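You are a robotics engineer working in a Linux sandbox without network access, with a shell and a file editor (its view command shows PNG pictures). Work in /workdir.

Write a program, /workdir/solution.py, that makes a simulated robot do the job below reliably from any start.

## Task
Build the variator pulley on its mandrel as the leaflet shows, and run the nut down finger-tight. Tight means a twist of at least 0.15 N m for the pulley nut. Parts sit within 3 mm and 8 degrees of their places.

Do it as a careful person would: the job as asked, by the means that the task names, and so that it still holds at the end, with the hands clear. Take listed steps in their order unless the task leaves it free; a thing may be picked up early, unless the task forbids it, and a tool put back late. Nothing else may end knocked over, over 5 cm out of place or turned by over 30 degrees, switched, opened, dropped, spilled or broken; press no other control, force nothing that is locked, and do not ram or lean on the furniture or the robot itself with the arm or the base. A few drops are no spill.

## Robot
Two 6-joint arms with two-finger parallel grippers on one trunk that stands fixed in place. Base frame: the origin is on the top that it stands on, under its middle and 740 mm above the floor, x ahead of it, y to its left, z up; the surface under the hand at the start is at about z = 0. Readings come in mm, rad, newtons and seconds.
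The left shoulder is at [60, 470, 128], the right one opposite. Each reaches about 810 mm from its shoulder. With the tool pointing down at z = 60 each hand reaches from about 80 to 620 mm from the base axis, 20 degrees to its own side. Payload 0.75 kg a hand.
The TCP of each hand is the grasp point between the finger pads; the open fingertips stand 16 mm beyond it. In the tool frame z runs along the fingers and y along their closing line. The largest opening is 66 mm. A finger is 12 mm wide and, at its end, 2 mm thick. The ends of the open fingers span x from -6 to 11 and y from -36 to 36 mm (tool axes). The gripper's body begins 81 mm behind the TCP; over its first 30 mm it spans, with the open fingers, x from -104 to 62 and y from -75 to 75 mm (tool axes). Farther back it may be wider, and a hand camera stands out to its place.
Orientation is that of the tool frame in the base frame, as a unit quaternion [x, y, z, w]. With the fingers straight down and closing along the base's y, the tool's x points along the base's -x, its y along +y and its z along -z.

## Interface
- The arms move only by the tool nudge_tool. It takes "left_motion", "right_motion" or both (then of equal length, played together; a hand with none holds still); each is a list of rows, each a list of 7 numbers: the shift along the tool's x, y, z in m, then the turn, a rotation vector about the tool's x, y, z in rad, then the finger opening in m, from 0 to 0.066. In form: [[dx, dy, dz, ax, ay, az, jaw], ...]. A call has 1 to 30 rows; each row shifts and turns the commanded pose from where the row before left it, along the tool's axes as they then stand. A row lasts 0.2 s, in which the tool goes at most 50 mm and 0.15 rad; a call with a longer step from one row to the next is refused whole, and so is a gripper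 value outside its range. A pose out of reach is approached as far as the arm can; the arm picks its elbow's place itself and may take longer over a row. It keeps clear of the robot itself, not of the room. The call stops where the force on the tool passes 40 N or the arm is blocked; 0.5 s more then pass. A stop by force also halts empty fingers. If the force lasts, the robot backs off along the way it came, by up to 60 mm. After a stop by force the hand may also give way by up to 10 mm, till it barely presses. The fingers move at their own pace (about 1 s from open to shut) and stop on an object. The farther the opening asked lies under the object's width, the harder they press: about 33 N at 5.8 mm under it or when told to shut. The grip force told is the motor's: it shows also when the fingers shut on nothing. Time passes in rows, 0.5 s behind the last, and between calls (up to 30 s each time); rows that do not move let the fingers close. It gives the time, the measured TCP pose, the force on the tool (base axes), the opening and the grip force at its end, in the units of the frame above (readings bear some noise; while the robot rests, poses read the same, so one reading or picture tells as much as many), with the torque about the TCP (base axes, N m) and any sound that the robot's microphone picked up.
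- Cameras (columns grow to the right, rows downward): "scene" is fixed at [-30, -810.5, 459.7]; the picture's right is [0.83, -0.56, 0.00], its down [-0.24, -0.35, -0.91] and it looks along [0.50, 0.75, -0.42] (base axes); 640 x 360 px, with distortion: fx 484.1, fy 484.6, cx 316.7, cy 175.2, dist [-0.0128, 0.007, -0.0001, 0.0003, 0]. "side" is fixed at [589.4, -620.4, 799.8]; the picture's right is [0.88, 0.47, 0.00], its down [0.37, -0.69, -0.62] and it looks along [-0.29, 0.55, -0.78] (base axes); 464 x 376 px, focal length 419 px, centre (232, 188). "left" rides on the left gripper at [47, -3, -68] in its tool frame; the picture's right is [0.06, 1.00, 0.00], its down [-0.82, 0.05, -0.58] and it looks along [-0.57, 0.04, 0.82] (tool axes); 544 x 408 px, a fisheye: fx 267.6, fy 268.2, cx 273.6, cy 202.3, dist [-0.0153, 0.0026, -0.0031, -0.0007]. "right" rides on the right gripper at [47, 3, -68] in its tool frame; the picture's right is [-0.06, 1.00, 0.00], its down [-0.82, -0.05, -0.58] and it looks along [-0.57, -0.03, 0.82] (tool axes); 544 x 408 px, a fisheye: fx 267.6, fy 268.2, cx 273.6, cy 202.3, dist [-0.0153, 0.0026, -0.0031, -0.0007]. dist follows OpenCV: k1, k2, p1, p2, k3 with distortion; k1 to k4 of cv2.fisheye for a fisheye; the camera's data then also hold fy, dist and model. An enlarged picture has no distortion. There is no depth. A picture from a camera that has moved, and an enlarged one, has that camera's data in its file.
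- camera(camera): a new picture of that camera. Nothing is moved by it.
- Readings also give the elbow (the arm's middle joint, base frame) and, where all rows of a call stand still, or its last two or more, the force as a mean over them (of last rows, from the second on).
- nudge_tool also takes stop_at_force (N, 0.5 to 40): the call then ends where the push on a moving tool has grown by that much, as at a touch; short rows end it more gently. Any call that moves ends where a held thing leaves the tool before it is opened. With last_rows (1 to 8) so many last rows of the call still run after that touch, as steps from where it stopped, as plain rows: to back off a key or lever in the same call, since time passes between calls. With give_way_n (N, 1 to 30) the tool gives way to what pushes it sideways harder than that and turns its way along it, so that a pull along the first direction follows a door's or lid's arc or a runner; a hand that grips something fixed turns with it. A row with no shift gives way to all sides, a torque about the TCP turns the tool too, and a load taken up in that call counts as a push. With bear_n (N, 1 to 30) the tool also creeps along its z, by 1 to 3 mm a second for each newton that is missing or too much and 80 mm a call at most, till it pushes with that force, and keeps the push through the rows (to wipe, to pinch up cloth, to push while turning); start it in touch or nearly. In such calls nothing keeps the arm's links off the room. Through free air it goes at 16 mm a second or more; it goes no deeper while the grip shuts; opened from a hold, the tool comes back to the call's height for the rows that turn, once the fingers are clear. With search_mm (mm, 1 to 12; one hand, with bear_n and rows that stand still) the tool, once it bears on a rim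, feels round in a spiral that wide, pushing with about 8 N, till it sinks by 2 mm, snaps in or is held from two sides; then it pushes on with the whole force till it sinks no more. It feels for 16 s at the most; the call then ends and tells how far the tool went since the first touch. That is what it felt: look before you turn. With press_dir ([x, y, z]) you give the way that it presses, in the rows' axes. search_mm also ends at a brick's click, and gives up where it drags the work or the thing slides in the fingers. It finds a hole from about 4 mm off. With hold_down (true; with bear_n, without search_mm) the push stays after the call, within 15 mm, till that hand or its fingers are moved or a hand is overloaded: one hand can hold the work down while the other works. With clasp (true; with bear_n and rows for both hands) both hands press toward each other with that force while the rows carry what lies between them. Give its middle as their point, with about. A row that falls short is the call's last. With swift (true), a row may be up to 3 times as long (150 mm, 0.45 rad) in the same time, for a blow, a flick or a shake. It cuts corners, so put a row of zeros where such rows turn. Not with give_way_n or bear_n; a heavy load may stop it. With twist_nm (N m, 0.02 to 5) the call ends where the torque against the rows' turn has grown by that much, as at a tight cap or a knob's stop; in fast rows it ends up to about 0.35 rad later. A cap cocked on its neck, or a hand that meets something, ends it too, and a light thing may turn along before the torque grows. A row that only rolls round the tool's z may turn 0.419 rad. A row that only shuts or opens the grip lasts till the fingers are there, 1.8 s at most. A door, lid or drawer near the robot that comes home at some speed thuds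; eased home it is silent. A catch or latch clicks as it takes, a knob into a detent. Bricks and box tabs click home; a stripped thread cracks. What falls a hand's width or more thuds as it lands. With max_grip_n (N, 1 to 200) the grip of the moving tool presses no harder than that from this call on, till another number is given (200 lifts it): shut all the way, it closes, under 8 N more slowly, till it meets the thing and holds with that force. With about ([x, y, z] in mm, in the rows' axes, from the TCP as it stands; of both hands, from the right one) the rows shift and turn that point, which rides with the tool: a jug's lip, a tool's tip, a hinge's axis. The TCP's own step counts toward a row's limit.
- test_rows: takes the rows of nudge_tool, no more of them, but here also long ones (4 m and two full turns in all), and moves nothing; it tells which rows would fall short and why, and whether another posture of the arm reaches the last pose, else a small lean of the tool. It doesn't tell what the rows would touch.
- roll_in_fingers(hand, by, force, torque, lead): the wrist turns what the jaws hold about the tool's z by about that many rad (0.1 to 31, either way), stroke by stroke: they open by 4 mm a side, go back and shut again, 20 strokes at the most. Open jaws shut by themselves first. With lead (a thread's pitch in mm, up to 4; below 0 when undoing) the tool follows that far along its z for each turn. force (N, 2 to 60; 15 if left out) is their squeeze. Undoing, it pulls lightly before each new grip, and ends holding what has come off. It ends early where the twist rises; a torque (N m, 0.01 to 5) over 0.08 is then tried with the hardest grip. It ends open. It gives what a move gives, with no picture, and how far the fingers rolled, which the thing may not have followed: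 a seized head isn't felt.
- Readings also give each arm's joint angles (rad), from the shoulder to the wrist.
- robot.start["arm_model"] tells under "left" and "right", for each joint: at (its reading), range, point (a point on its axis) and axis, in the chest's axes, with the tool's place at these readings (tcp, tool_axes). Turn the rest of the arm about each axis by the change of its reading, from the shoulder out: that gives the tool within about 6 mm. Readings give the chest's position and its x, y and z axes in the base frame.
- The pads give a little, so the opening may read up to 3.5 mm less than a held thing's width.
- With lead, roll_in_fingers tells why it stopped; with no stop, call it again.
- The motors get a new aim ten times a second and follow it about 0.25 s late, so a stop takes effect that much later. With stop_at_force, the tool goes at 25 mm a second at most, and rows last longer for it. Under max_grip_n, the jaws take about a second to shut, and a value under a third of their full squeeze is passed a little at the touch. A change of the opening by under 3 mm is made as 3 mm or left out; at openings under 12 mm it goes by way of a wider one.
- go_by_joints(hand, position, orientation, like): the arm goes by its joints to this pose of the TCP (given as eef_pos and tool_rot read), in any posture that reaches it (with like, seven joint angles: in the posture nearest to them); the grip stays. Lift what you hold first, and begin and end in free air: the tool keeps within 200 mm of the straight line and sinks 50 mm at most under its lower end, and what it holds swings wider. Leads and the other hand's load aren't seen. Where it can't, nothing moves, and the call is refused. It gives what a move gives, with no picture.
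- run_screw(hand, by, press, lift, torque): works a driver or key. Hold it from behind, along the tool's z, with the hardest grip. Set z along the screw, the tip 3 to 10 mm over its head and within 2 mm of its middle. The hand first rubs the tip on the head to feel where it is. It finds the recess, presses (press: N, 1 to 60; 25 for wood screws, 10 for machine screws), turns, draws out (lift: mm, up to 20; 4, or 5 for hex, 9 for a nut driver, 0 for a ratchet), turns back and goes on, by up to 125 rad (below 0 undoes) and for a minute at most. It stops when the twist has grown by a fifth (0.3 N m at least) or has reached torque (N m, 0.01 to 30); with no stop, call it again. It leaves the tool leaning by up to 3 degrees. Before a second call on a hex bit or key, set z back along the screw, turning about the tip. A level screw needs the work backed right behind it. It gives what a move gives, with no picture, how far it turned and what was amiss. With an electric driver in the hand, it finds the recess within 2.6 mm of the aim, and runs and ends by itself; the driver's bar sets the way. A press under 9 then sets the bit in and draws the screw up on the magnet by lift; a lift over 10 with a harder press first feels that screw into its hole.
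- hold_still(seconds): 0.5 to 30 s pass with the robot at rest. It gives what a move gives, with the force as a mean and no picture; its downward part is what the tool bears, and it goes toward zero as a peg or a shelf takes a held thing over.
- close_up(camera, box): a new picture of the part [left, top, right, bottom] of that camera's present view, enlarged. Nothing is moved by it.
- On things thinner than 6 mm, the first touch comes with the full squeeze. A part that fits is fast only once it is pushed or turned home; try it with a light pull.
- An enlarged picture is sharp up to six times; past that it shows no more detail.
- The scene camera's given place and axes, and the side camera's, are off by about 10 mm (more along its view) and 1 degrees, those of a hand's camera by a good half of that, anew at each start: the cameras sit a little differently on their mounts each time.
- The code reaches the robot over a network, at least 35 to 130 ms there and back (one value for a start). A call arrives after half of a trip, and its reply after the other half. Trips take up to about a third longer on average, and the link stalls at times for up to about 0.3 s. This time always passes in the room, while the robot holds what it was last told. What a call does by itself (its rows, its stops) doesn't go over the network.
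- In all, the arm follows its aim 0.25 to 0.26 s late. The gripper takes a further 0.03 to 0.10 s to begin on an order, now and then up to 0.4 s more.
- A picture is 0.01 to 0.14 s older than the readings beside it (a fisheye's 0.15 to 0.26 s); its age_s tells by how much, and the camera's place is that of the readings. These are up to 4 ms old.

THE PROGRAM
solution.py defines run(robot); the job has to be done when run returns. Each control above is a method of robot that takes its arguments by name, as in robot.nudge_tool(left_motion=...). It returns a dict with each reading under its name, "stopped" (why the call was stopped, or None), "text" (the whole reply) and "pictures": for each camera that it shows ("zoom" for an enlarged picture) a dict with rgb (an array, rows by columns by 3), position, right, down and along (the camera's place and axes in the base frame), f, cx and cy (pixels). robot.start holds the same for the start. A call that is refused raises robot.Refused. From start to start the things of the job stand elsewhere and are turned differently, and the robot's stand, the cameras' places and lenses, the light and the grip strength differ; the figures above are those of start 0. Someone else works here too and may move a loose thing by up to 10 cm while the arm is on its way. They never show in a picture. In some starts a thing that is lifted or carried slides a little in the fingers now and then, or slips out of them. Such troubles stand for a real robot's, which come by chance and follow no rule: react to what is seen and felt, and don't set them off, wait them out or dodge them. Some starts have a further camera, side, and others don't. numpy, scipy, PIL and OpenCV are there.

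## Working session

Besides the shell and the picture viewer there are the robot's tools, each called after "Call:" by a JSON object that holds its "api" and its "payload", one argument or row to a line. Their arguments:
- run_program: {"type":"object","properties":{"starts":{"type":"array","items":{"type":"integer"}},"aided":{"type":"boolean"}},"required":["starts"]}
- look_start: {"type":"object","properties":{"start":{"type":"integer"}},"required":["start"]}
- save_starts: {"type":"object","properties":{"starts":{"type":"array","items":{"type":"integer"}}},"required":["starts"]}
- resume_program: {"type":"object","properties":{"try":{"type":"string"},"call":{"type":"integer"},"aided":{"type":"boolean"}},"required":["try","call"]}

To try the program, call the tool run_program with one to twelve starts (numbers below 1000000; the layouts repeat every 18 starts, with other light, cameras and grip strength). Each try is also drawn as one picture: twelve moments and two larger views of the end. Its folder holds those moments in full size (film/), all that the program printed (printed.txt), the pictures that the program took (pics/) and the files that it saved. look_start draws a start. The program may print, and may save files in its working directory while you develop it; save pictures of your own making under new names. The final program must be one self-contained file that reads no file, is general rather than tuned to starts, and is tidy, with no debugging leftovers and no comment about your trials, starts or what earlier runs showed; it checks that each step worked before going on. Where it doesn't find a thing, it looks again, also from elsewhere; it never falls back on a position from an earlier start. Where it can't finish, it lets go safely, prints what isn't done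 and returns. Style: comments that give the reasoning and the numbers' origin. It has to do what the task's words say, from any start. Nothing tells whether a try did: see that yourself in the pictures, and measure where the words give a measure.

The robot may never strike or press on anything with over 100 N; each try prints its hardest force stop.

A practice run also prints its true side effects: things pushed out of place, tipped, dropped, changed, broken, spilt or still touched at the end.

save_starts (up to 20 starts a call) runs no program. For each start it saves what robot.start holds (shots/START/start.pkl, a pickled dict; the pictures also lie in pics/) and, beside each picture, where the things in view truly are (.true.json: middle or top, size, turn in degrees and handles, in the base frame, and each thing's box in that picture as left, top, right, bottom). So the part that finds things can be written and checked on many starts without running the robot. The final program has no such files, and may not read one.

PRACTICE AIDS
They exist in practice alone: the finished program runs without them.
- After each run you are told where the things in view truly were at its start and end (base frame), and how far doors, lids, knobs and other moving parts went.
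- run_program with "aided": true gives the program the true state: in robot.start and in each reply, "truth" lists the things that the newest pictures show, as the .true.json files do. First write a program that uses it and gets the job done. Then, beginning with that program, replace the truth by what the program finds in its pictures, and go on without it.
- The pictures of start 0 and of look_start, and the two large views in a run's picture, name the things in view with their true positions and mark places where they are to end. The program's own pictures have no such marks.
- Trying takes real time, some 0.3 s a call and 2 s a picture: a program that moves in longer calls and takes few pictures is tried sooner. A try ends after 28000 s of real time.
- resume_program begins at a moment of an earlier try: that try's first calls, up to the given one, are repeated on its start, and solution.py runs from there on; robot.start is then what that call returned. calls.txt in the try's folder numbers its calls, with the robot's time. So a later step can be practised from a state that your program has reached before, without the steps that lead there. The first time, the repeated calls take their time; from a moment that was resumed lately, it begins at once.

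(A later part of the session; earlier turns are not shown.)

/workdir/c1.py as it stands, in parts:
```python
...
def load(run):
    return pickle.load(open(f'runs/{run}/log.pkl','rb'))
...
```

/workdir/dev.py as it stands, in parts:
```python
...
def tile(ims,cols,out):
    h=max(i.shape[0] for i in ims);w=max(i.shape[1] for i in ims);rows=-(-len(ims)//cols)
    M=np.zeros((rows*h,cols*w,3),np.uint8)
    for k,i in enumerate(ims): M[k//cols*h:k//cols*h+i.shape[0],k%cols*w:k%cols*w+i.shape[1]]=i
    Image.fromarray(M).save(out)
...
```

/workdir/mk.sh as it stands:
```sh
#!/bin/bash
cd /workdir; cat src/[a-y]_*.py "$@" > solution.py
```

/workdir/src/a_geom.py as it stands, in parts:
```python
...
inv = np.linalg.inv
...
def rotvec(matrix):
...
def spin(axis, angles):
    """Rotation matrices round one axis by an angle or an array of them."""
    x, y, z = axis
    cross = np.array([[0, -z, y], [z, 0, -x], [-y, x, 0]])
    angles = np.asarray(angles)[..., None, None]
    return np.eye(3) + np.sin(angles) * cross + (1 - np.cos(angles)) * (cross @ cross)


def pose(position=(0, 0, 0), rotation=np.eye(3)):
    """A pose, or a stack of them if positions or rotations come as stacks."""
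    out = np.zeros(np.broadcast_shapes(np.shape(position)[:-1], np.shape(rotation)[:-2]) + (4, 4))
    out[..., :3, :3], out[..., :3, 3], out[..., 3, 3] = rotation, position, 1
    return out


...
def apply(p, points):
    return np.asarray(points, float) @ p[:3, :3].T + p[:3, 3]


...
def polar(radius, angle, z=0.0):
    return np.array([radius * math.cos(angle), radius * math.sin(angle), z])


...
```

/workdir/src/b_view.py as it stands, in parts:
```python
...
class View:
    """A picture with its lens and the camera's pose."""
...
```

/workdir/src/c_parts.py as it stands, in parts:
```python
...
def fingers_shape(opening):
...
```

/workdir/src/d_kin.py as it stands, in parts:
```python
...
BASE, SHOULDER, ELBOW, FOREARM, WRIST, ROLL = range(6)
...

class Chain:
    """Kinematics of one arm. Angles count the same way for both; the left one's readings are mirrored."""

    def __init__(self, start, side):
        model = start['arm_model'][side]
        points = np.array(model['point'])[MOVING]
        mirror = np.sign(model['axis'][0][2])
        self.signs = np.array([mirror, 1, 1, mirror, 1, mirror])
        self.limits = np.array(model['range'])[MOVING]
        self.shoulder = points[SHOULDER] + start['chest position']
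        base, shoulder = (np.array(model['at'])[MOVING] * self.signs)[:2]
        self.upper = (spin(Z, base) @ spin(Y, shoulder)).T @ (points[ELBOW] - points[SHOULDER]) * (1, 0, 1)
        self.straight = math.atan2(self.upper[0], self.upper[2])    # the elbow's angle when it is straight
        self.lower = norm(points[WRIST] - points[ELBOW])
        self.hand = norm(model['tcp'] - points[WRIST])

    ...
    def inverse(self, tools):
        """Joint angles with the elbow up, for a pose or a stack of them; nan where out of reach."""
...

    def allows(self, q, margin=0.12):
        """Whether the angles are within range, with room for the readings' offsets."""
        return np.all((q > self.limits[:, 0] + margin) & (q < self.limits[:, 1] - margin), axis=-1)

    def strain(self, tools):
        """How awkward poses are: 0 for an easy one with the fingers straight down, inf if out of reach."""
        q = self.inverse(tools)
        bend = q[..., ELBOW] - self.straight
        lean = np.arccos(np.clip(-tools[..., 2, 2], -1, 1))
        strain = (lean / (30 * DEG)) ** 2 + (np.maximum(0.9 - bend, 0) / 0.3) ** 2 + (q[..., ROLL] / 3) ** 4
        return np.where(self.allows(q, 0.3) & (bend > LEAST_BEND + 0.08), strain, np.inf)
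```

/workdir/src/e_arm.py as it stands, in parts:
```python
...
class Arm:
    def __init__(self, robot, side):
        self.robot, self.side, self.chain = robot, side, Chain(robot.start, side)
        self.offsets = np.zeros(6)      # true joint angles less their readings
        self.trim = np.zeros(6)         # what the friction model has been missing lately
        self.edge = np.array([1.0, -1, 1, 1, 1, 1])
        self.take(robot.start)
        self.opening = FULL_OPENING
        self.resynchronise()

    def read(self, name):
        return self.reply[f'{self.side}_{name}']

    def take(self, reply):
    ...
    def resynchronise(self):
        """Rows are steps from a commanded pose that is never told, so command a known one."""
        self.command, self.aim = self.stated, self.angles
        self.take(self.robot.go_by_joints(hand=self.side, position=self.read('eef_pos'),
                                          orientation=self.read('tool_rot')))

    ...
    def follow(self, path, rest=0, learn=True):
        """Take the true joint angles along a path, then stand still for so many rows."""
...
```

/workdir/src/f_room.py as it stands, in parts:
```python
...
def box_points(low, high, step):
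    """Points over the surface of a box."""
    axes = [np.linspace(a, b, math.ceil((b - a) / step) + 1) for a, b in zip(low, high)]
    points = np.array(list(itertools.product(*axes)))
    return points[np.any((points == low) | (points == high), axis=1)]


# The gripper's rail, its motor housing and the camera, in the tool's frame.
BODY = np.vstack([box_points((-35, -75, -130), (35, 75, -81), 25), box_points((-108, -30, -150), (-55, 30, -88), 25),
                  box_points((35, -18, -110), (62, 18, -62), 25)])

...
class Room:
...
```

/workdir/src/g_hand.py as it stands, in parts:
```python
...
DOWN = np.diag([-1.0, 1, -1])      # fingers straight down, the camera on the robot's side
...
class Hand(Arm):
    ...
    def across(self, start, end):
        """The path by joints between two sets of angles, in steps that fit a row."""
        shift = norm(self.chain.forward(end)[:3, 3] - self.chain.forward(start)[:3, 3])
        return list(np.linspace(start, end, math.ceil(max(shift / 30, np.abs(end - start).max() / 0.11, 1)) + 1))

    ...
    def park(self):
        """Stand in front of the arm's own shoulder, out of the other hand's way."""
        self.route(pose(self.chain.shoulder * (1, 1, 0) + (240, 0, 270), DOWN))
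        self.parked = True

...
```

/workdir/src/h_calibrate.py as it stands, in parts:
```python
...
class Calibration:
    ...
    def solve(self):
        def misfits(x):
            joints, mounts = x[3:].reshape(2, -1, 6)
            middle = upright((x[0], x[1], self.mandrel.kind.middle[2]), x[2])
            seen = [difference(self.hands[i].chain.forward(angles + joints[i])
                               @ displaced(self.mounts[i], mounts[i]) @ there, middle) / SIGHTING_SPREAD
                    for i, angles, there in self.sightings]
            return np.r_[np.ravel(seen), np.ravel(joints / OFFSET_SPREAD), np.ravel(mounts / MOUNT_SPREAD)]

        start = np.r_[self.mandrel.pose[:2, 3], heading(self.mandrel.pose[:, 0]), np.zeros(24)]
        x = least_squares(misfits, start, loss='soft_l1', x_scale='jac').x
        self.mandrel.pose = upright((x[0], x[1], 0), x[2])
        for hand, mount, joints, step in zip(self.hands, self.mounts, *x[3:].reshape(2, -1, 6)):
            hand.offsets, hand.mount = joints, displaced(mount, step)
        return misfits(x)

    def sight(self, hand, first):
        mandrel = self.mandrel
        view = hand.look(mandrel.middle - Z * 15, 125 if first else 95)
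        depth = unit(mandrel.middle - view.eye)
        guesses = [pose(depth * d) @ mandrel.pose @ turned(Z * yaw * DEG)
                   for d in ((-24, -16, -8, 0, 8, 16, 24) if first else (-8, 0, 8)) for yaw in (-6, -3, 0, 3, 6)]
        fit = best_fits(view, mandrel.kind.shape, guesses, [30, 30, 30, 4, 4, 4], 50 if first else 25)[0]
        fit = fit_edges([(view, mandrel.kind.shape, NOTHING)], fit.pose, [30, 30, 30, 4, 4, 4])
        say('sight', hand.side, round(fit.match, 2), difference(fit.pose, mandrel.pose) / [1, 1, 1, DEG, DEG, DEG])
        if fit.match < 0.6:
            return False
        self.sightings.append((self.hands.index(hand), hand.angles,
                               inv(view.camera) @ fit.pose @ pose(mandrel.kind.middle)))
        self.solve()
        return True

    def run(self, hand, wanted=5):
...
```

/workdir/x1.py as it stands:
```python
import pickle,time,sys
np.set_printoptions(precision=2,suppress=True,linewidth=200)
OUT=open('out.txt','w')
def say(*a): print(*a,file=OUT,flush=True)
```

```bash
cd /workdir && for s in 19 25 27 30 31 35; do echo == $s; cat runs/013_start$s/out.txt | cut -c1-250; done; grep -i -B1 -A1 "stop\|force" runs/013_start31/calls.txt | head
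```

```text
== 19
left 0.7482119846276284 [ 36.02  -1.45 -60.38]
right 0.8030501895060261 [ 44.89  -3.39 -69.23]
sight right 0.84 [-26.44   0.61  -5.78   0.6    4.75   1.86]
sight right 0.85 [ 3.05 -1.57  0.61  0.7  -1.19 -0.52]
sight right 0.85 [-0.77  0.3  -0.19  0.1   0.37 -0.04]
sight right 0.85 [-0.37  0.04 -0.23  0.07  0.03  0.  ]
sight right 0.81 [ 0.06 -0.11  0.1   0.15  0.14  0.04]
True
sight left 0.84 [-12.29  13.71  -1.76   0.34  -0.5    2.53]
sight left 0.85 [-1.16  1.16 -1.97  0.5   0.24  0.02]
sight left 0.84 [ 0.01 -0.1   0.2  -0.27 -0.09  0.05]
sight left 0.85 [-0.01  0.63 -0.77  0.15 -0.02 -0.07]
sight left 0.85 [ 0.41  0.34  0.07 -0.1  -0.1   0.01]
True
[0.18 0.24 0.39 0.39 0.2  0.18] [[ 0.88 -0.06 -0.32 -0.57  0.06  0.76]
 [ 2.93  0.6  -0.4  -1.93 -0.54  1.43]
 [ 0.38  0.21 -0.39  0.42  0.46  0.01]
 [ 0.09  0.07 -0.2  -0.17  0.9   0.07]]
[392.14 -60.39   0.  ] [array([ 0.62, -0.04, -0.23, -1.43,  0.14,  1.91]), array([ 2.05,  0.42, -0.28, -4.84, -1.35,  3.58])]
slide guide the right hand fell short t: 172.3
left_eef_pos: [296.1, 472.9, 273.7]
left_tool_rot: [-0.015, 1.0, 0.013, 0.01]
left_contact_force: [2.0, -0.3, 0.9]
left_wrist_torque: [0.05, -0.07, -0.02]
left_grip_width: 65.5
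left_finger_force: 0.1
left_joint angles: [0.01, -0.407, 0.0, 1.824, -0.026, 1.707, 0.035]
left_elbow: [-3.8, 470.
slide guide the right hand fell short t: 174.2
left_eef_pos: [296.0, 472.9, 273.7]
left_tool_rot: [-0.015, 1.0, 0.013, 0.01]
left_contact_force: [3.3, 0.6, -0.3]
left_wrist_torque: [0.06, -0.04, -0.01]
left_grip_width: 65.5
left_finger_force: 0.0
left_joint angles: [0.01, -0.407, 0.0, 1.824, -0.026, 1.707, 0.035]
left_elbow: [-3.8, 470.
253.93401169776917 221.5
== 25
left 0.7390941322120517 [ 44.33  -3.21 -69.74]
right 0.7751248043573156 [ 46.41  -1.15 -66.07]
sight right 0.85 [-12.56  15.51   5.55   2.19  -0.07   2.11]
sight right 0.82 [ 2.7  -0.8  -0.13 -0.39 -0.52 -0.04]
sight right 0.84 [ 0.88  0.55  0.46  0.   -0.11 -0.13]
sight right 0.81 [-0.04  0.33 -0.24  0.01  0.01 -0.14]
sight right 0.84 [ 0.13 -0.23 -0.53 -0.17 -0.16  0.02]
True
sight left 0.84 [-20.85 -12.02   4.47  -3.47   4.12   0.69]
sight left 0.81 [ 1.39  1.26 -0.06 -0.14 -0.29 -0.07]
sight left 0.83 [ 0.11  0.82  0.21  0.09 -0.09 -0.1 ]
sight left 0.83 [-0.93  0.74 -0.65  0.11  0.43 -0.23]
sight left 0.81 [-0.37 -1.24  1.53 -0.25 -0.04  0.14]
True
[0.33 0.45 0.7  0.51 0.52 0.43] [[-2.8   1.2  -0.82  1.94  0.42 -0.42]
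 [ 0.62  0.65 -0.69 -0.42  0.6   1.02]
 [ 0.46  0.14 -0.26  0.17  0.74 -0.1 ]
 [-0.11  0.27  0.01  0.05  0.95 -0.  ]]
[235.71  90.35   0.  ] [array([-1.96,  0.84, -0.57,  4.85,  1.06, -1.06]), array([ 0.43,  0.45, -0.49, -1.06,  1.49,  2.55])]
slide guide the right hand fell short t: 180.6
left_eef_pos: [296.5, 461.3, 273.8]
left_tool_rot: [-0.003, 0.999, -0.042, 0.016]
left_contact_force: [2.2, -0.3, 1.0]
left_wrist_torque: [0.03, -0.08, 0.01]
left_grip_width: 65.6
left_finger_force: 0.0
left_joint angles: [-0.035, -0.414, 0.0, 1.831, 0.086, 1.696, -0.017]
left_elbow: [-6.0,
slide guide there is no clear way t: 180.6
left_eef_pos: [296.5, 461.3, 273.8]
left_tool_rot: [-0.003, 0.999, -0.042, 0.016]
left_contact_force: [2.2, -0.3, 1.0]
left_wrist_torque: [0.03, -0.08, 0.01]
left_grip_width: 65.6
left_finger_force: 0.0
left_joint angles: [-0.035, -0.414, 0.0, 1.831, 0.086, 1.696, -0.017]
left_elbow: [-6.0,
slide guide the right hand fell short t: 182.7
left_eef_pos: [296.4, 461.3, 273.9]
left_tool_rot: [-0.003, 0.999, -0.042, 0.016]
left_contact_force: [2.0, -0.6, 0.4]
left_wrist_torque: [0.0, -0.04, 0.0]
left_grip_width: 65.6
left_finger_force: 0.1
left_joint angles: [-0.035, -0.414, 0.0, 1.831, 0.086, 1.696, -0.017]
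left_elbow: [-6.0, 4
thick washer the right hand fell short t: 186.1
left_eef_pos: [296.3, 461.3, 273.9]
left_tool_rot: [-0.003, 0.999, -0.042, 0.016]
left_contact_force: [1.2, -0.1, 0.4]
left_wrist_torque: [0.04, -0.07, 0.01]
left_grip_width: 65.6
left_finger_force: 0.0
left_joint angles: [-0.035, -0.415, 0.0, 1.831, 0.086, 1.696, -0.017]
left_elbow: [-6.0,
slide guide the left hand fell short t: 220.0
left_eef_pos: [126.3, 100.8, 106.0]
left_tool_rot: [0.658, 0.738, -0.121, 0.084]
left_contact_force: [-0.4, -0.3, 2.6]
left_wrist_torque: [-0.09, -0.07, 0.02]
left_grip_width: 65.6
left_finger_force: 0.1
left_joint angles: [1.339, -0.03, 0.0, 2.058, 0.138, 0.84, -0.195]
left_elbow: [71.9, 4
slide guide the left hand fell short t: 221.9
left_eef_pos: [125.3, 102.5, 101.8]
left_tool_rot: [0.656, 0.741, -0.119, 0.075]
left_contact_force: [0.7, -1.8, 3.5]
left_wrist_torque: [0.11, 0.09, -0.01]
left_grip_width: 65.6
left_finger_force: 0.2
left_joint angles: [1.339, -0.019, 0.0, 2.058, 0.141, 0.846, -0.19]
left_elbow: [71.8, 41
273.43834114074707 224.5
== 27
left 0.7986623019706366 [ 50.02 -12.2  -78.57]
right 0.8077495319364044 [ 53.84   2.65 -72.76]
sight right 0.83 [-16.82   0.64   3.58   0.61   4.15  -1.4 ]
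sight right 0.82 [0.43 0.91 1.92 0.08 0.02 0.03]
sight right 0.82 [ 1.33 -1.22 -0.08 -0.4  -0.06 -0.11]
sight right 0.85 [-0.14 -0.04 -0.15 -0.14 -0.01  0.11]
sight right 0.84 [-0.09  0.3   0.29  0.04  0.02  0.13]
True
sight left 0.82 [-8.1  -5.8   1.02 -0.59 -3.22 -0.86]
sight left 0.84 [ 1.06  0.39 -0.5   0.14 -0.45  0.01]
sight left 0.79 [-0.28 -0.04 -0.29  0.16  0.14  0.06]
sight left 0.85 [-0.18 -0.04 -0.12  0.07 -0.02 -0.01]
sight left 0.83 [-0.7   0.28 -0.35  0.07  0.04  0.08]
True
[0.28 0.22 0.24 0.38 0.21 0.26] [[ 2.76 -0.61  0.31 -0.87  1.   -0.32]
 [ 2.56  0.29  0.1  -0.87 -1.09 -0.85]
 [-0.09 -0.28 -0.15 -0.67  0.65  0.07]
 [-0.19  0.33  0.12  0.48  0.7  -0.21]]
[390.23  44.95   0.  ] [array([ 1.93, -0.43,  0.22, -2.18,  2.49, -0.81]), array([ 1.79,  0.21,  0.07, -2.17, -2.72, -2.12])]
276.5046501159668 232.3
== 30
left 0.7772954646472433 [ 45.37  -0.07 -62.68]
right 0.8090714100338224 [ 54.14   1.36 -75.82]
sight right 0.84 [ 9.19  2.93 -8.15 -1.74 -3.88  0.16]
sight right 0.79 [-1.33 -0.73 -0.09  0.06  0.13  0.23]
sight right 0.84 [ 0.27 -0.15 -0.11  0.05 -0.2  -0.09]
sight right 0.84 [-0.34 -0.23 -0.61 -0.01  0.07  0.11]
sight right 0.85 [ 0.31  0.12  0.22  0.05 -0.08 -0.09]
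True
sight left 0.82 [ 10.06 -13.01   0.22  -0.53  -0.06  -6.6 ]
sight left 0.81 [-0.78  0.64  0.67  0.15  0.24  0.03]
sight left 0.83 [ 0.35  1.13 -0.36  0.15 -0.12 -0.02]
sight left 0.82 [ 0.02 -0.01 -0.45  0.34  0.08  0.02]
sight left 0.81 [-0.73  0.07 -0.54 -0.12 -0.01 -0.07]
True
[0.34 0.19 0.55 0.35 0.2  0.3 ] [[ 0.25 -0.21  0.3   0.01  0.1  -2.14]
 [-2.11 -0.78 -0.09  1.73  0.41 -0.07]
 [ 0.13 -0.33 -0.14 -0.09  0.67 -0.  ]
 [ 0.09  0.04 -0.01  0.37  0.73 -0.02]]
[290.46  41.68   0.  ] [array([ 0.18, -0.14,  0.21,  0.02,  0.26, -5.35]), array([-1.47, -0.55, -0.06,  4.33,  1.04, -0.18])]
steel bush the left hand fell short t: 194.3
left_eef_pos: [121.3, 284.2, 162.9]
left_tool_rot: [0.042, 0.996, 0.079, 0.022]
left_contact_force: [-0.3, -0.6, 3.2]
left_wrist_torque: [0.05, 0.0, 0.0]
left_grip_width: 65.8
left_finger_force: 0.1
left_joint angles: [1.337, -0.426, 0.0, 2.218, -0.084, 1.491, 1.265]
left_elbow: [43.9, 537.
sliding pulley face the left hand fell short t: 196.1
left_eef_pos: [121.1, 284.4, 162.8]
left_tool_rot: [0.042, 0.996, 0.079, 0.022]
left_contact_force: [0.2, -1.5, 3.6]
left_wrist_torque: [0.09, 0.0, 0.01]
left_grip_width: 65.8
left_finger_force: 0.0
left_joint angles: [1.337, -0.426, 0.0, 2.218, -0.084, 1.491, 1.265]
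left_elbow: [43.9, 537.
slide guide the left hand fell short t: 203.4
left_eef_pos: [140.3, 97.0, 104.0]
left_tool_rot: [0.716, 0.687, -0.08, 0.099]
left_contact_force: [1.1, -0.7, 2.1]
left_wrist_torque: [-0.17, -0.01, 0.03]
left_grip_width: 65.8
left_finger_force: 0.1
left_joint angles: [1.339, 0.007, 0.0, 2.014, 0.049, 0.871, -0.3]
left_elbow: [74.0, 410.0
slide guide there is no clear way t: 203.4
left_eef_pos: [140.3, 97.0, 104.0]
left_tool_rot: [0.716, 0.687, -0.08, 0.099]
left_contact_force: [1.1, -0.7, 2.1]
left_wrist_torque: [-0.17, -0.01, 0.03]
left_grip_width: 65.8
left_finger_force: 0.1
left_joint angles: [1.339, 0.007, 0.0, 2.014, 0.049, 0.871, -0.3]
left_elbow: [74.0, 410.0
slide guide the left hand fell short t: 205.4
left_eef_pos: [140.1, 97.9, 102.6]
left_tool_rot: [0.716, 0.687, -0.079, 0.097]
left_contact_force: [0.8, -1.7, 4.4]
left_wrist_torque: [0.2, 0.07, 0.02]
left_grip_width: 65.8
left_finger_force: 0.1
left_joint angles: [1.339, 0.009, 0.0, 2.016, 0.049, 0.871, -0.3]
left_elbow: [74.0, 410.0, 
slide guide the left hand fell short t: 208.6
left_eef_pos: [146.7, 95.7, 136.3]
left_tool_rot: [0.705, 0.701, -0.06, 0.091]
left_contact_force: [0.1, -1.1, 2.9]
left_wrist_torque: [-0.08, 0.0, 0.02]
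left_grip_width: 65.8
left_finger_force: 0.0
left_joint angles: [1.34, -0.009, 0.0, 1.911, 0.009, 1.021, -0.241]
left_elbow: [73.1, 415.0
249.50298643112183 219.7
== 31
left 0.7519572801924757 [ 48.25  -3.48 -70.77]
right 0.8012871727650029 [ 48.97   5.43 -71.84]
sight right 0.81 [-10.32  14.58  -1.96   1.2   -0.46   2.35]
sight right 0.82 [ 0.47 -0.26 -0.09 -0.1   0.24 -0.17]
sight right 0.8 [ 0.55 -1.27  0.16 -0.19 -0.16 -0.03]
sight right 0.83 [ 0.05 -0.26 -0.05 -0.13  0.08 -0.01]
sight right 0.83 [ 1.17  0.41  0.77  0.27 -0.2  -0.06]
True
sight left 0.78 [ 3.25 -9.91  2.22 -1.34 -0.64 -0.68]
sight left 0.84 [ 0.71  1.35 -0.24  0.09 -0.2  -0.13]
sight left 0.79 [-0.11  0.17 -0.07  0.02  0.43  0.02]
sight left 0.84 [-0.19  0.26 -0.21  0.1   0.07  0.05]
sight left 0.85 [-0.13 -0.36 -0.17 -0.1  -0.02 -0.11]
True
[0.43 0.28 0.36 0.26 0.34 0.34] [[-0.25 -0.17  0.15  0.05  0.53 -0.42]
 [ 0.13 -0.51  0.14 -0.09  0.52  0.96]
 [-0.19 -0.21 -0.2  -0.24  0.94  0.03]
 [ 0.02  0.14  0.07  0.46  0.62  0.03]]
[284.36 -59.83   0.  ] [array([-0.17, -0.12,  0.1 ,  0.12,  1.31, -1.05]), array([ 0.09, -0.35,  0.1 , -0.22,  1.29,  2.4 ])]
slide guide the right hand was stopped: stopped in row 6 (right hand): the force on the tool passed its limit at 40 N (the readings are from after the stop); the commanded pose is now the measured one t: 186.9
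left_eef_pos: [298.9, 471.2, 275.0]
left_tool_rot: [0.006, 1.0, -0.001, 0.022]
left_contact_force: [1.0, -0.2, 1.0]
left_wrist_torque: [0.02, -0.03, 0.06]
left_grip_width: 66.0
left_finger_force: 0.1
left_joint angles: [-0.007, -0.414, 0.0, 1.824, 0.002, 1.688, -0.021]
left_elbow: [-5.9, 46
276.8548381328583 234.6
== 35
left 0.7307140405836063 [ 44.78  -4.52 -60.46]
right 0.7852552635215405 [ 46.22   8.66 -77.51]
sight right 0.83 [ 3.48  5.17 -3.22 -0.97 -2.98 -0.14]
sight right 0.84 [-0.81 -0.66  0.4  -0.24  0.39 -0.1 ]
sight right 0.8 [ 0.52 -0.46 -0.04  0.07 -0.19 -0.16]
sight right 0.81 [-0.02 -0.62  0.24 -0.19  0.06  0.15]
sight right 0.82 [ 0.21  0.33  1.03 -0.1   0.29  0.05]
True
sight left 0.83 [  3.15 -17.02  -0.75  -1.27   0.08  -2.61]
sight left 0.84 [ 1.06  0.43  0.91 -0.13 -0.04  0.04]
sight left 0.78 [-0.33  0.33 -0.32  0.23  0.43  0.15]
sight left 0.84 [-0.22  0.09 -0.3   0.13  0.06 -0.01]
sight left 0.85 [-0.18 -0.03  0.03 -0.06  0.04  0.02]
True
[0.29 0.31 0.52 0.35 0.44 0.37] [[-0.36 -0.55  0.22  0.43  0.6  -0.85]
 [-1.21 -0.46  0.14  1.22  0.26 -0.29]
 [-0.05 -0.14 -0.06 -0.37  0.44 -0.03]
 [-0.25  0.12 -0.11  0.32  0.91 -0.09]]
[286.08 -57.06   0.  ] [array([-0.25, -0.38,  0.15,  1.06,  1.51, -2.13]), array([-0.85, -0.32,  0.1 ,  3.04,  0.66, -0.73])]
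slide guide the right hand fell short t: 141.1
left_eef_pos: [301.7, 466.6, 275.0]
left_tool_rot: [0.016, 1.0, -0.009, 0.021]
left_contact_force: [4.3, -1.5, 1.4]
left_wrist_torque: [0.04, -0.1, 0.03]
left_grip_width: 65.9
left_finger_force: 0.0
left_joint angles: [-0.002, -0.401, 0.0, 1.815, 0.019, 1.688, -0.031]
left_elbow: [-3.0, 469
slide guide the right hand fell short t: 142.8
left_eef_pos: [301.6, 466.7, 275.0]
left_tool_rot: [0.016, 1.0, -0.009, 0.021]
left_contact_force: [3.8, -0.4, 1.7]
left_wrist_torque: [-0.05, -0.08, 0.0]
left_grip_width: 65.9
left_finger_force: 0.1
left_joint angles: [-0.002, -0.401, 0.0, 1.815, 0.019, 1.688, -0.031]
left_elbow: [-3.0, 46
slide guide the right hand fell short t: 144.4
left_eef_pos: [301.5, 466.7, 275.0]
left_tool_rot: [0.016, 1.0, -0.009, 0.021]
left_contact_force: [3.9, -0.1, 1.5]
left_wrist_torque: [-0.02, -0.06, 0.0]
left_grip_width: 65.9
left_finger_force: 0.2
left_joint angles: [-0.002, -0.403, 0.0, 1.815, 0.019, 1.688, -0.031]
left_elbow: [-3.0, 46
slide guide there is no clear way t: 146.5
left_eef_pos: [301.4, 466.7, 275.0]
left_tool_rot: [0.016, 1.0, -0.009, 0.021]
left_contact_force: [3.2, 0.0, 1.8]
left_mean force: [2.89, 0.11, 0.84]
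left_wrist_torque: [-0.01, -0.07, 0.05]
left_grip_width: 65.9
left_finger_force: 0.0
left_joint angles: [-0.002, -0.403, 0.0, 1.815, 0.019, 
245.5363187789917 196.3
```

```bash
cd /workdir && cat > t.py <<'E'
from dev import *
st=pickle.load(open('shots/0/start.pkl','rb'))
for s in('left','right'): print(st['arm_model'][s])
E
python3 t.py; sed -n 55,75p runs/013_start31/calls.txt; ls runs/013_start31 runs/013_start31/film
```

```text
{'at': [-0.00105, -0.06493, 0.0, 1.56486, -0.00209, 1.65806, -0.00297], 'range': [[-3.05433, 3.05433], [-1.81514, 1.22173], [0.0, 0.0], [0.03491, 3.10669], [-3.05433, 3.05433], [-1.8326, 2.19911], [-3.05433, 3.05433]], 'point': [[60.0, 470.0, -48.0], [60.0, 470.0, 0.0], [60.0, 470.0, 0.0], [100.0, 470.0, 303.3], [299.5, 470.3, 317.4], [399.2, 470.4, 324.5], [397.5, 470.6, 219.8]], 'axis': [[0.0, 0.0, -1.0], [-0.0011, 1.0, 0.0], [0.0, 0.0, 0.0], [-0.0011, 1.0, 0.0], [-0.9975, -0.0011, -0.0708], [-0.0012, 1.0, 0.0021], [0.0165, -0.0021, 0.9999]], 'slides': [False, False, False, False, False, False, False], 'tcp': [396.0, 470.8, 124.8], 'tool_axes': [[-0.9999, 0.0009, 0.0157], [0.0009, 1.0, 0.0021], [-0.0157, 0.0021, -0.9999]]}
{'at': [0.47962, -0.21677, 0.0, 1.7106, -0.00122, 1.66051, 0.47613], 'range': [[-3.05433, 3.05433], [-1.81514, 1.22173], [0.0, 0.0], [0.03491, 3.10669], [-3.05433, 3.05433], [-1.8326, 2.19911], [-3.05433, 3.05433]], 'point': [[60.0, -470.0, -48.0], [60.0, -470.0, 0.0], [60.0, -470.0, 0.0], [54.4, -472.9, 305.8], [231.3, -380.9, 321.2], [319.7, -334.9, 328.9], [318.6, -335.6, 224.2]], 'axis': [[0.0, 0.0, 1.0], [-0.4615, 0.8871, 0.0], [0.0, 0.0, 0.0], [-0.4615, 0.8871, 0.0], [0.8845, 0.4601, 0.0769], [-0.4614, 0.8872, -0.0013], [-0.0107, -0.007, -0.9999]], 'slides': [False, False, False, False, False, False, False], 'tcp':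 [317.7, -336.3, 129.2], 'tool_axes': [[-0.9999, -0.0026, 0.0099], [-0.0026, 1.0, -0.0069], [-0.0099, -0.007, -0.9999]]}
55 112.2 s close_up
56 120.5 s nudge_tool
57 124.9 s nudge_tool
58 125.0 s close_up
59 133.3 s nudge_tool
60 138.1 s nudge_tool
61 138.3 s close_up
62 140.0 s nudge_tool
63 140.1 s close_up
64 142.7 s nudge_tool
65 142.8 s close_up
66 149.2 s nudge_tool
67 149.3 s close_up
68 150.4 s nudge_tool
69 157.1 s nudge_tool
70 159.3 s nudge_tool
71 160.5 s nudge_tool
72 160.6 s close_up
73 162.6 s nudge_tool
74 162.7 s close_up
75 168.8 s nudge_tool
runs/013_start31:
calls.txt
data.pkl
film
film.png
out.txt
pics
printed.txt
solution.py

runs/013_start31/film:
00_0s.png
01_13s.png
02_34s.png
03_48s.png
04_65s.png
05_88s.png
06_107s.png
07_143s.png
08_159s.png
09_178s.png
10_213s.png
11_235s.png
```

View /workdir/runs/013_start31/film.png

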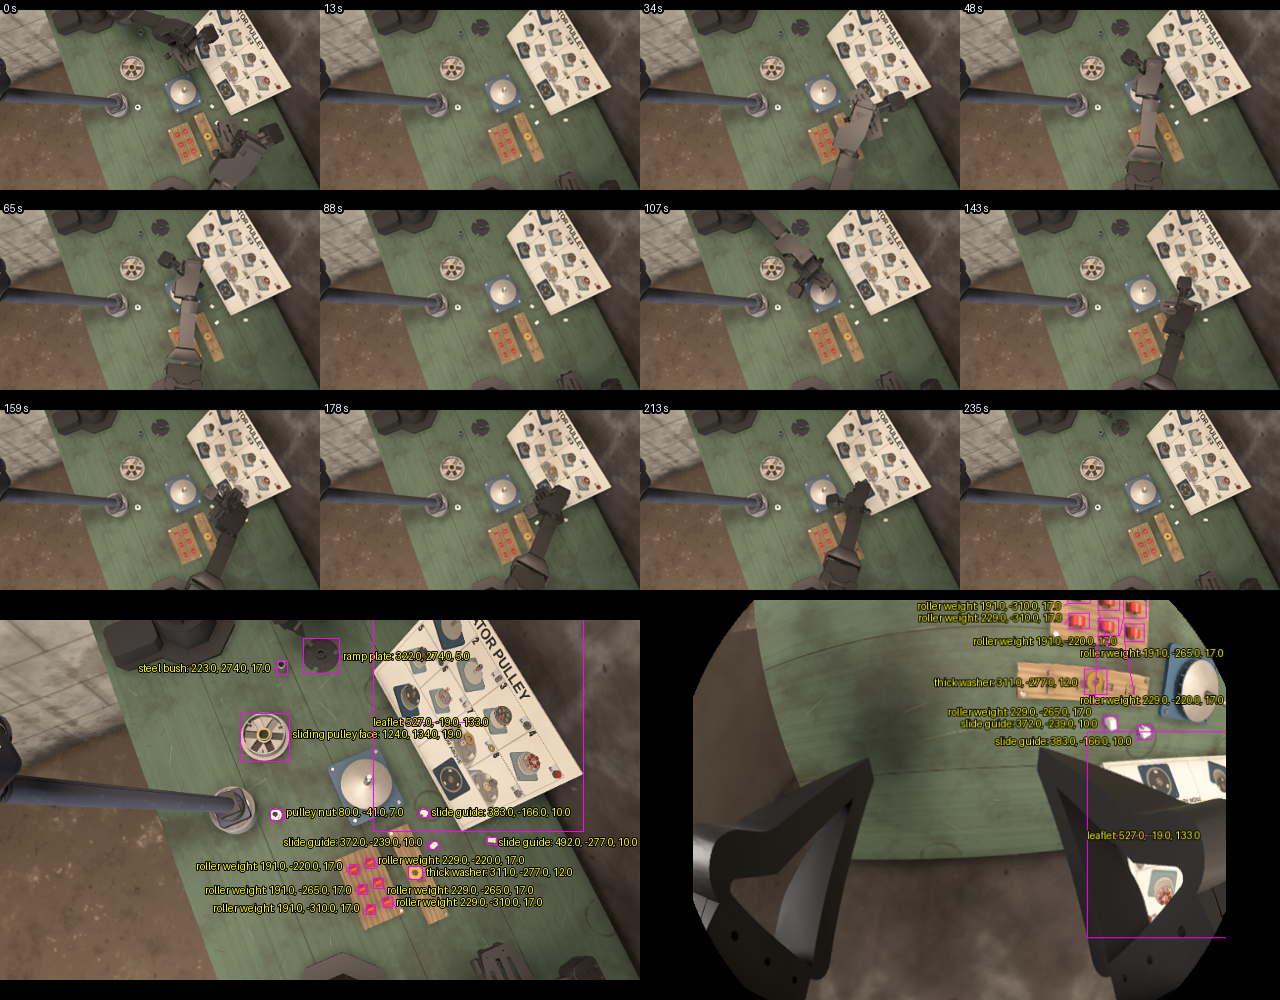

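```bash
cd /workdir && cat > e.py <<'E'
def run(robot):
    hands=[Hand(robot,'left'),Hand(robot,'right')]; room=Room([h.chain for h in hands])
    for h,o in zip(hands,hands[::-1]): h.room,h.other=room,o
    for h in hands: h.park()
    def short(r): return {k:v for k,v in r.items() if k not in('pictures','text') and not k.startswith(('left_','right_','chest'))}
    for h in hands:
        sg=-np.sign(h.chain.shoulder[1])
        def T(r,a,z): return pose(h.chain.shoulder*(1,1,0)+polar(r,sg*a,z),spin(Z,sg*a)@DOWN)
        for r,z in((300,200),):
            h.follow(h.across(h.q,h.chain.inverse(T(r,1.2,z))),rest=2)
            for a in(1.3,1.4,1.6,1.9):
                row=inv(h.command)@T(r,a,z)
                say('test',a,robot.test_rows(**{h.side+'_motion':[np.r_[row[:3,3]/1000,rotvec(row),.066].tolist()]})['text'][-600:])
            for a in(1.3,1.4,1.6):
                h.follow(h.across(h.q,h.chain.inverse(T(r,a,z))),rest=2,learn=False); say(h.side,r,a,h.q,short(h.reply), h.reply['text'][:200].split('t: ')[0])
            for a in(1.6,1.9):
                G=T(r,a,z)
                try:
                    rep=robot.go_by_joints(hand=h.side,position=G[:3,3].tolist(),orientation=Rotation.from_matrix(G[:3,:3]).as_quat().tolist()); h.take(rep); say('gbj',a,h.read('joint angles'),h.read('eef_pos'),short(rep))
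                except robot.Refused as e: say('refused',a,e)
        G=T(300,1.0,250)
        rep=robot.go_by_joints(hand=h.side,position=G[:3,3].tolist(),orientation=Rotation.from_matrix(G[:3,:3]).as_quat().tolist()); h.take(rep); say('back',h.read('joint angles')); h.resynchronise()
        h.park()
E
./mk.sh x1.py e.py
```

```text
(no output)
```

Call:
{"api": "run_program", "payload": {
  "starts": [25]
}}

```text
start 25: the program ran to its end; ended at 34 s after 30 calls; force stops 0; side effects: none; picture: runs/014_start25/film.png
truly, at the start (base frame, mm): steel bush middle [332.0, 207.0, 17.0], turned -57.0 degrees; sliding pulley face middle [208.0, 309.0, 19.0], turned 175.0 degrees; ramp plate middle [377.0, 472.0, 5.0], turned 92.0 degrees; roller weight middle [141.0, -70.0, 17.0], turned -90.0 degrees; roller weight middle [141.0, -115.0, 17.0], turned -90.0 degrees; roller weight middle [141.0, -160.0, 17.0], turned -90.0 degrees; roller weight middle [179.0, -70.0, 17.0], turned -90.0 degrees; roller weight middle [179.0, -115.0, 17.0], turned -90.0 degrees; roller weight middle [179.0, -160.0, 17.0], turned -90.0 degrees; slide guide middle [106.0, 79.0, 10.0], turned 28.0 degrees; slide guide middle [346.0, -212.0, 10.0], turned 96.0 degrees; slide guide middle [-45.0, -60.0, 10.0], turned 108.0 degrees; thick washer middle [267.0, -194.0, 18.0], turned -90.0 degrees; pulley nut middle [327.0, -40.0, 7.0], turned -60.0 degrees; leaflet middle [471.0, 30.0, 133.0], turned -89.0 degrees
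truly, at the end (base frame, mm): steel bush middle [332.0, 207.0, 17.0], turned -57.0 degrees; sliding pulley face middle [208.0, 309.0, 19.0], turned 175.0 degrees; ramp plate middle [377.0, 472.0, 5.0], turned 92.0 degrees; roller weight middle [141.0, -70.0, 17.0], turned -90.0 degrees; roller weight middle [141.0, -115.0, 17.0], turned -90.0 degrees; roller weight middle [141.0, -160.0, 17.0], turned -90.0 degrees; roller weight middle [179.0, -70.0, 17.0], turned -90.0 degrees; roller weight middle [179.0, -115.0, 17.0], turned -90.0 degrees; roller weight middle [179.0, -160.0, 17.0], turned -90.0 degrees; slide guide middle [106.0, 79.0, 10.0], turned 28.0 degrees; slide guide middle [346.0, -212.0, 10.0], turned 96.0 degrees; slide guide middle [-45.0, -60.0, 10.0], turned 108.0 degrees; thick washer middle [267.0, -194.0, 18.0], turned -90.0 degrees; pulley nut middle [327.0, -40.0, 7.0], turned -60.0 degrees
```

```bash
cd /workdir && cat runs/014_start25/out.txt | cut -c1-700
```

```text
test 1.3 every row is in reach
test 1.4 left hand would fall short: row 1 (row 1: the arm would meet the robot's body; short by 19.0 mm and 0.052 rad; no clear posture reaches the last pose from here; it does with the tool turned by [-0.052, 0.262, 0.0] rad about the base axes)
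test 1.6 left hand would fall short: row 1 (row 1: the arm would meet the robot's body; short by 78.0 mm and 0.262 rad; no clear posture reaches the last pose from here; it does with the tool turned by [0.017, 0.524, 0.0] rad about the base axes)
test 1.9 left hand would fall short: row 1 (row 1: the arm would meet the robot's body; short by 165.0 mm and 0.559 rad; no clear posture reaches the last pose from here)
left 300 1.3 [-1.3  -0.2   1.88  0.    1.46 -0.  ] {'stopped': None, 't': 14.0, "left joints allow a turn about the tool's z of": [2.967, -2.967]} 
left 300 1.4 [-1.33 -0.2   1.88  0.    1.46 -0.01] {'stopped': None, 't': 15.0, 'left hand out of reach, approached as far as the arm can': "row 2 (row 2: the arm would meet the robot's body; short by 21.0 mm and 0.07 rad)", "left joints allow a turn about the tool's z of": [2.967, -2.967]} 
left 300 1.6 [-1.33 -0.2   1.88 -0.    1.46 -0.  ] {'stopped': None, 't': 16.0, 'left hand out of reach, approached as far as the arm can': "row 2 (row 2: the arm would meet the robot's body; short by 7.0 mm and 0.017 rad)", "left joints allow a turn about the tool's z of": [2.967, -2.967]} 
refused 1.6 it found no way there; nothing moved
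refused 1.9 it found no way there; nothing moved
back [1.0, -0.192, 0.0, 1.73, 0.003, 1.62, -0.003]
test 1.3 every row is in reach
test 1.4 right hand would fall short: row 1 (row 1: the arm would meet the robot's body; short by 17.0 mm and 0.052 rad; no clear posture reaches the last pose from here; it does with the tool turned by [-0.157, 0.209, 0.0] rad about the base axes)
test 1.6 right hand would fall short: row 1 (row 1: the arm would meet the robot's body; short by 77.0 mm and 0.262 rad; no clear posture reaches the last pose from here; it does with the tool turned by [-0.017, 0.524, 0.0] rad about the base axes)
test 1.9 right hand would fall short: row 1 (row 1: the arm would meet the robot's body; short by 163.0 mm and 0.559 rad; no clear posture reaches the last pose from here)
right 300 1.3 [ 1.3  -0.19  1.87 -0.    1.46  0.01] {'stopped': None, 't': 26.7, "right joints allow a turn about the tool's z of": [2.967, -2.967]} 
right 300 1.4 [ 1.34 -0.19  1.87 -0.    1.46  0.01] {'stopped': None, 't': 27.7, 'right hand out of reach, approached as far as the arm can': "row 2 (row 2: the arm would meet the robot's body; short by 22.0 mm and 0.07 rad)", "right joints allow a turn about the tool's z of": [2.967, -2.967]} 
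right 300 1.6 [ 1.34 -0.2   1.87 -0.    1.46  0.01] {'stopped': None, 't': 28.7, 'right hand out of reach, approached as far as the arm can': "row 2 (row 2: the arm would meet the robot's body; short by 7.0 mm and 0.017 rad)", "right joints allow a turn about the tool's z of": [2.967, -2.967]} 
refused 1.6 it found no way there; nothing moved
refused 1.9 it found no way there; nothing moved
back [1.002, -0.19, 0.0, 1.726, 0.002, 1.623, -0.002]
```

```bash
cd /workdir && python3 - <<'E'
p='src/d_kin.py'; s=open(p).read()
s=s.replace('''

class Chain''','''BASE_LIMIT = 1.338  # rad; turned farther, the robot finds that the arm would meet its body
LIMIT_MARGIN = np.array([0.012, 0.1, 0.1, 0.2, 0.1, 0.2])


class Chain''')
s=s.replace('''        self.shoulder = points''','''        self.limits[BASE] = -BASE_LIMIT, BASE_LIMIT
        self.offsets = np.zeros(6)      # true joint angles less their readings
        self.shoulder = points''')
s=s.replace('''    def allows(self, q, margin=0.12):
        """Whether the angles are within range, with room for the readings' offsets."""
        return np.all((q > self.limits[:, 0] + margin) & (q < self.limits[:, 1] - margin), axis=-1)''','''    def allows(self, q, margins=1):
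        read, room = q - self.offsets, margins * LIMIT_MARGIN
        return np.all((read > self.limits[:, 0] + room) & (read < self.limits[:, 1] - room), axis=-1)''')
s=s.replace("self.allows(q, 0.3)","self.allows(q, 2.2)")
open(p,'w').write(s)
p='src/e_arm.py'; s=open(p).read()
s=s.replace("        self.offsets = np.zeros(6)      # true joint angles less their readings\n","").replace("self.offsets","self.chain.offsets")
s=s.replace('''                return False
        return True
''','''                return False
            if any('out of reach' in key for key in self.reply):
                self.resynchronise()
                return False
        return True
''')
open(p,'w').write(s)
p='src/h_calibrate.py'; s=open(p).read()
s=s.replace("hand.offsets, hand.mount","hand.chain.offsets, hand.mount"); open(p,'w').write(s)
p='src/f_room.py'; s=open(p).read()
s=s.replace('''# The gripper's rail, its motor housing and the camera, in the tool's frame.''','''# The gripper's rail, its motor housing, the camera and the wrist, in the tool's frame.''')
s=s.replace('''box_points((35, -18, -110), (62, 18, -62), 25)])''','''box_points((35, -18, -110), (62, 18, -62), 25), box_points((-50, -50, -250), (50, 50, -130), 34)])''')
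open(p,'w').write(s)
E
cat > s1.py <<'E'
from dev import *
def load(s):
    D=pickle.load(open(f'runs/013_start{s}/data.pkl','rb')); V=[]
    for side,tool,mount,rgb,w in D['wide']:
        v=View({**D['lens'][side],'rgb':rgb},tool@mount); v.blockers=apply(tool,fingers_shape(w).triangles); V.append(v)
    return D,V
S=[19,25,27,30,31,35]
if __name__=='__main__':
    ims=[]
    for s in (25,30):
        D,V=load(s); ims+=[v.rgb for v in V]
    tile(ims,4,'v/a.png')
E
OMP_NUM_THREADS=1 python3 s1.py
```

```text
(no output)
```

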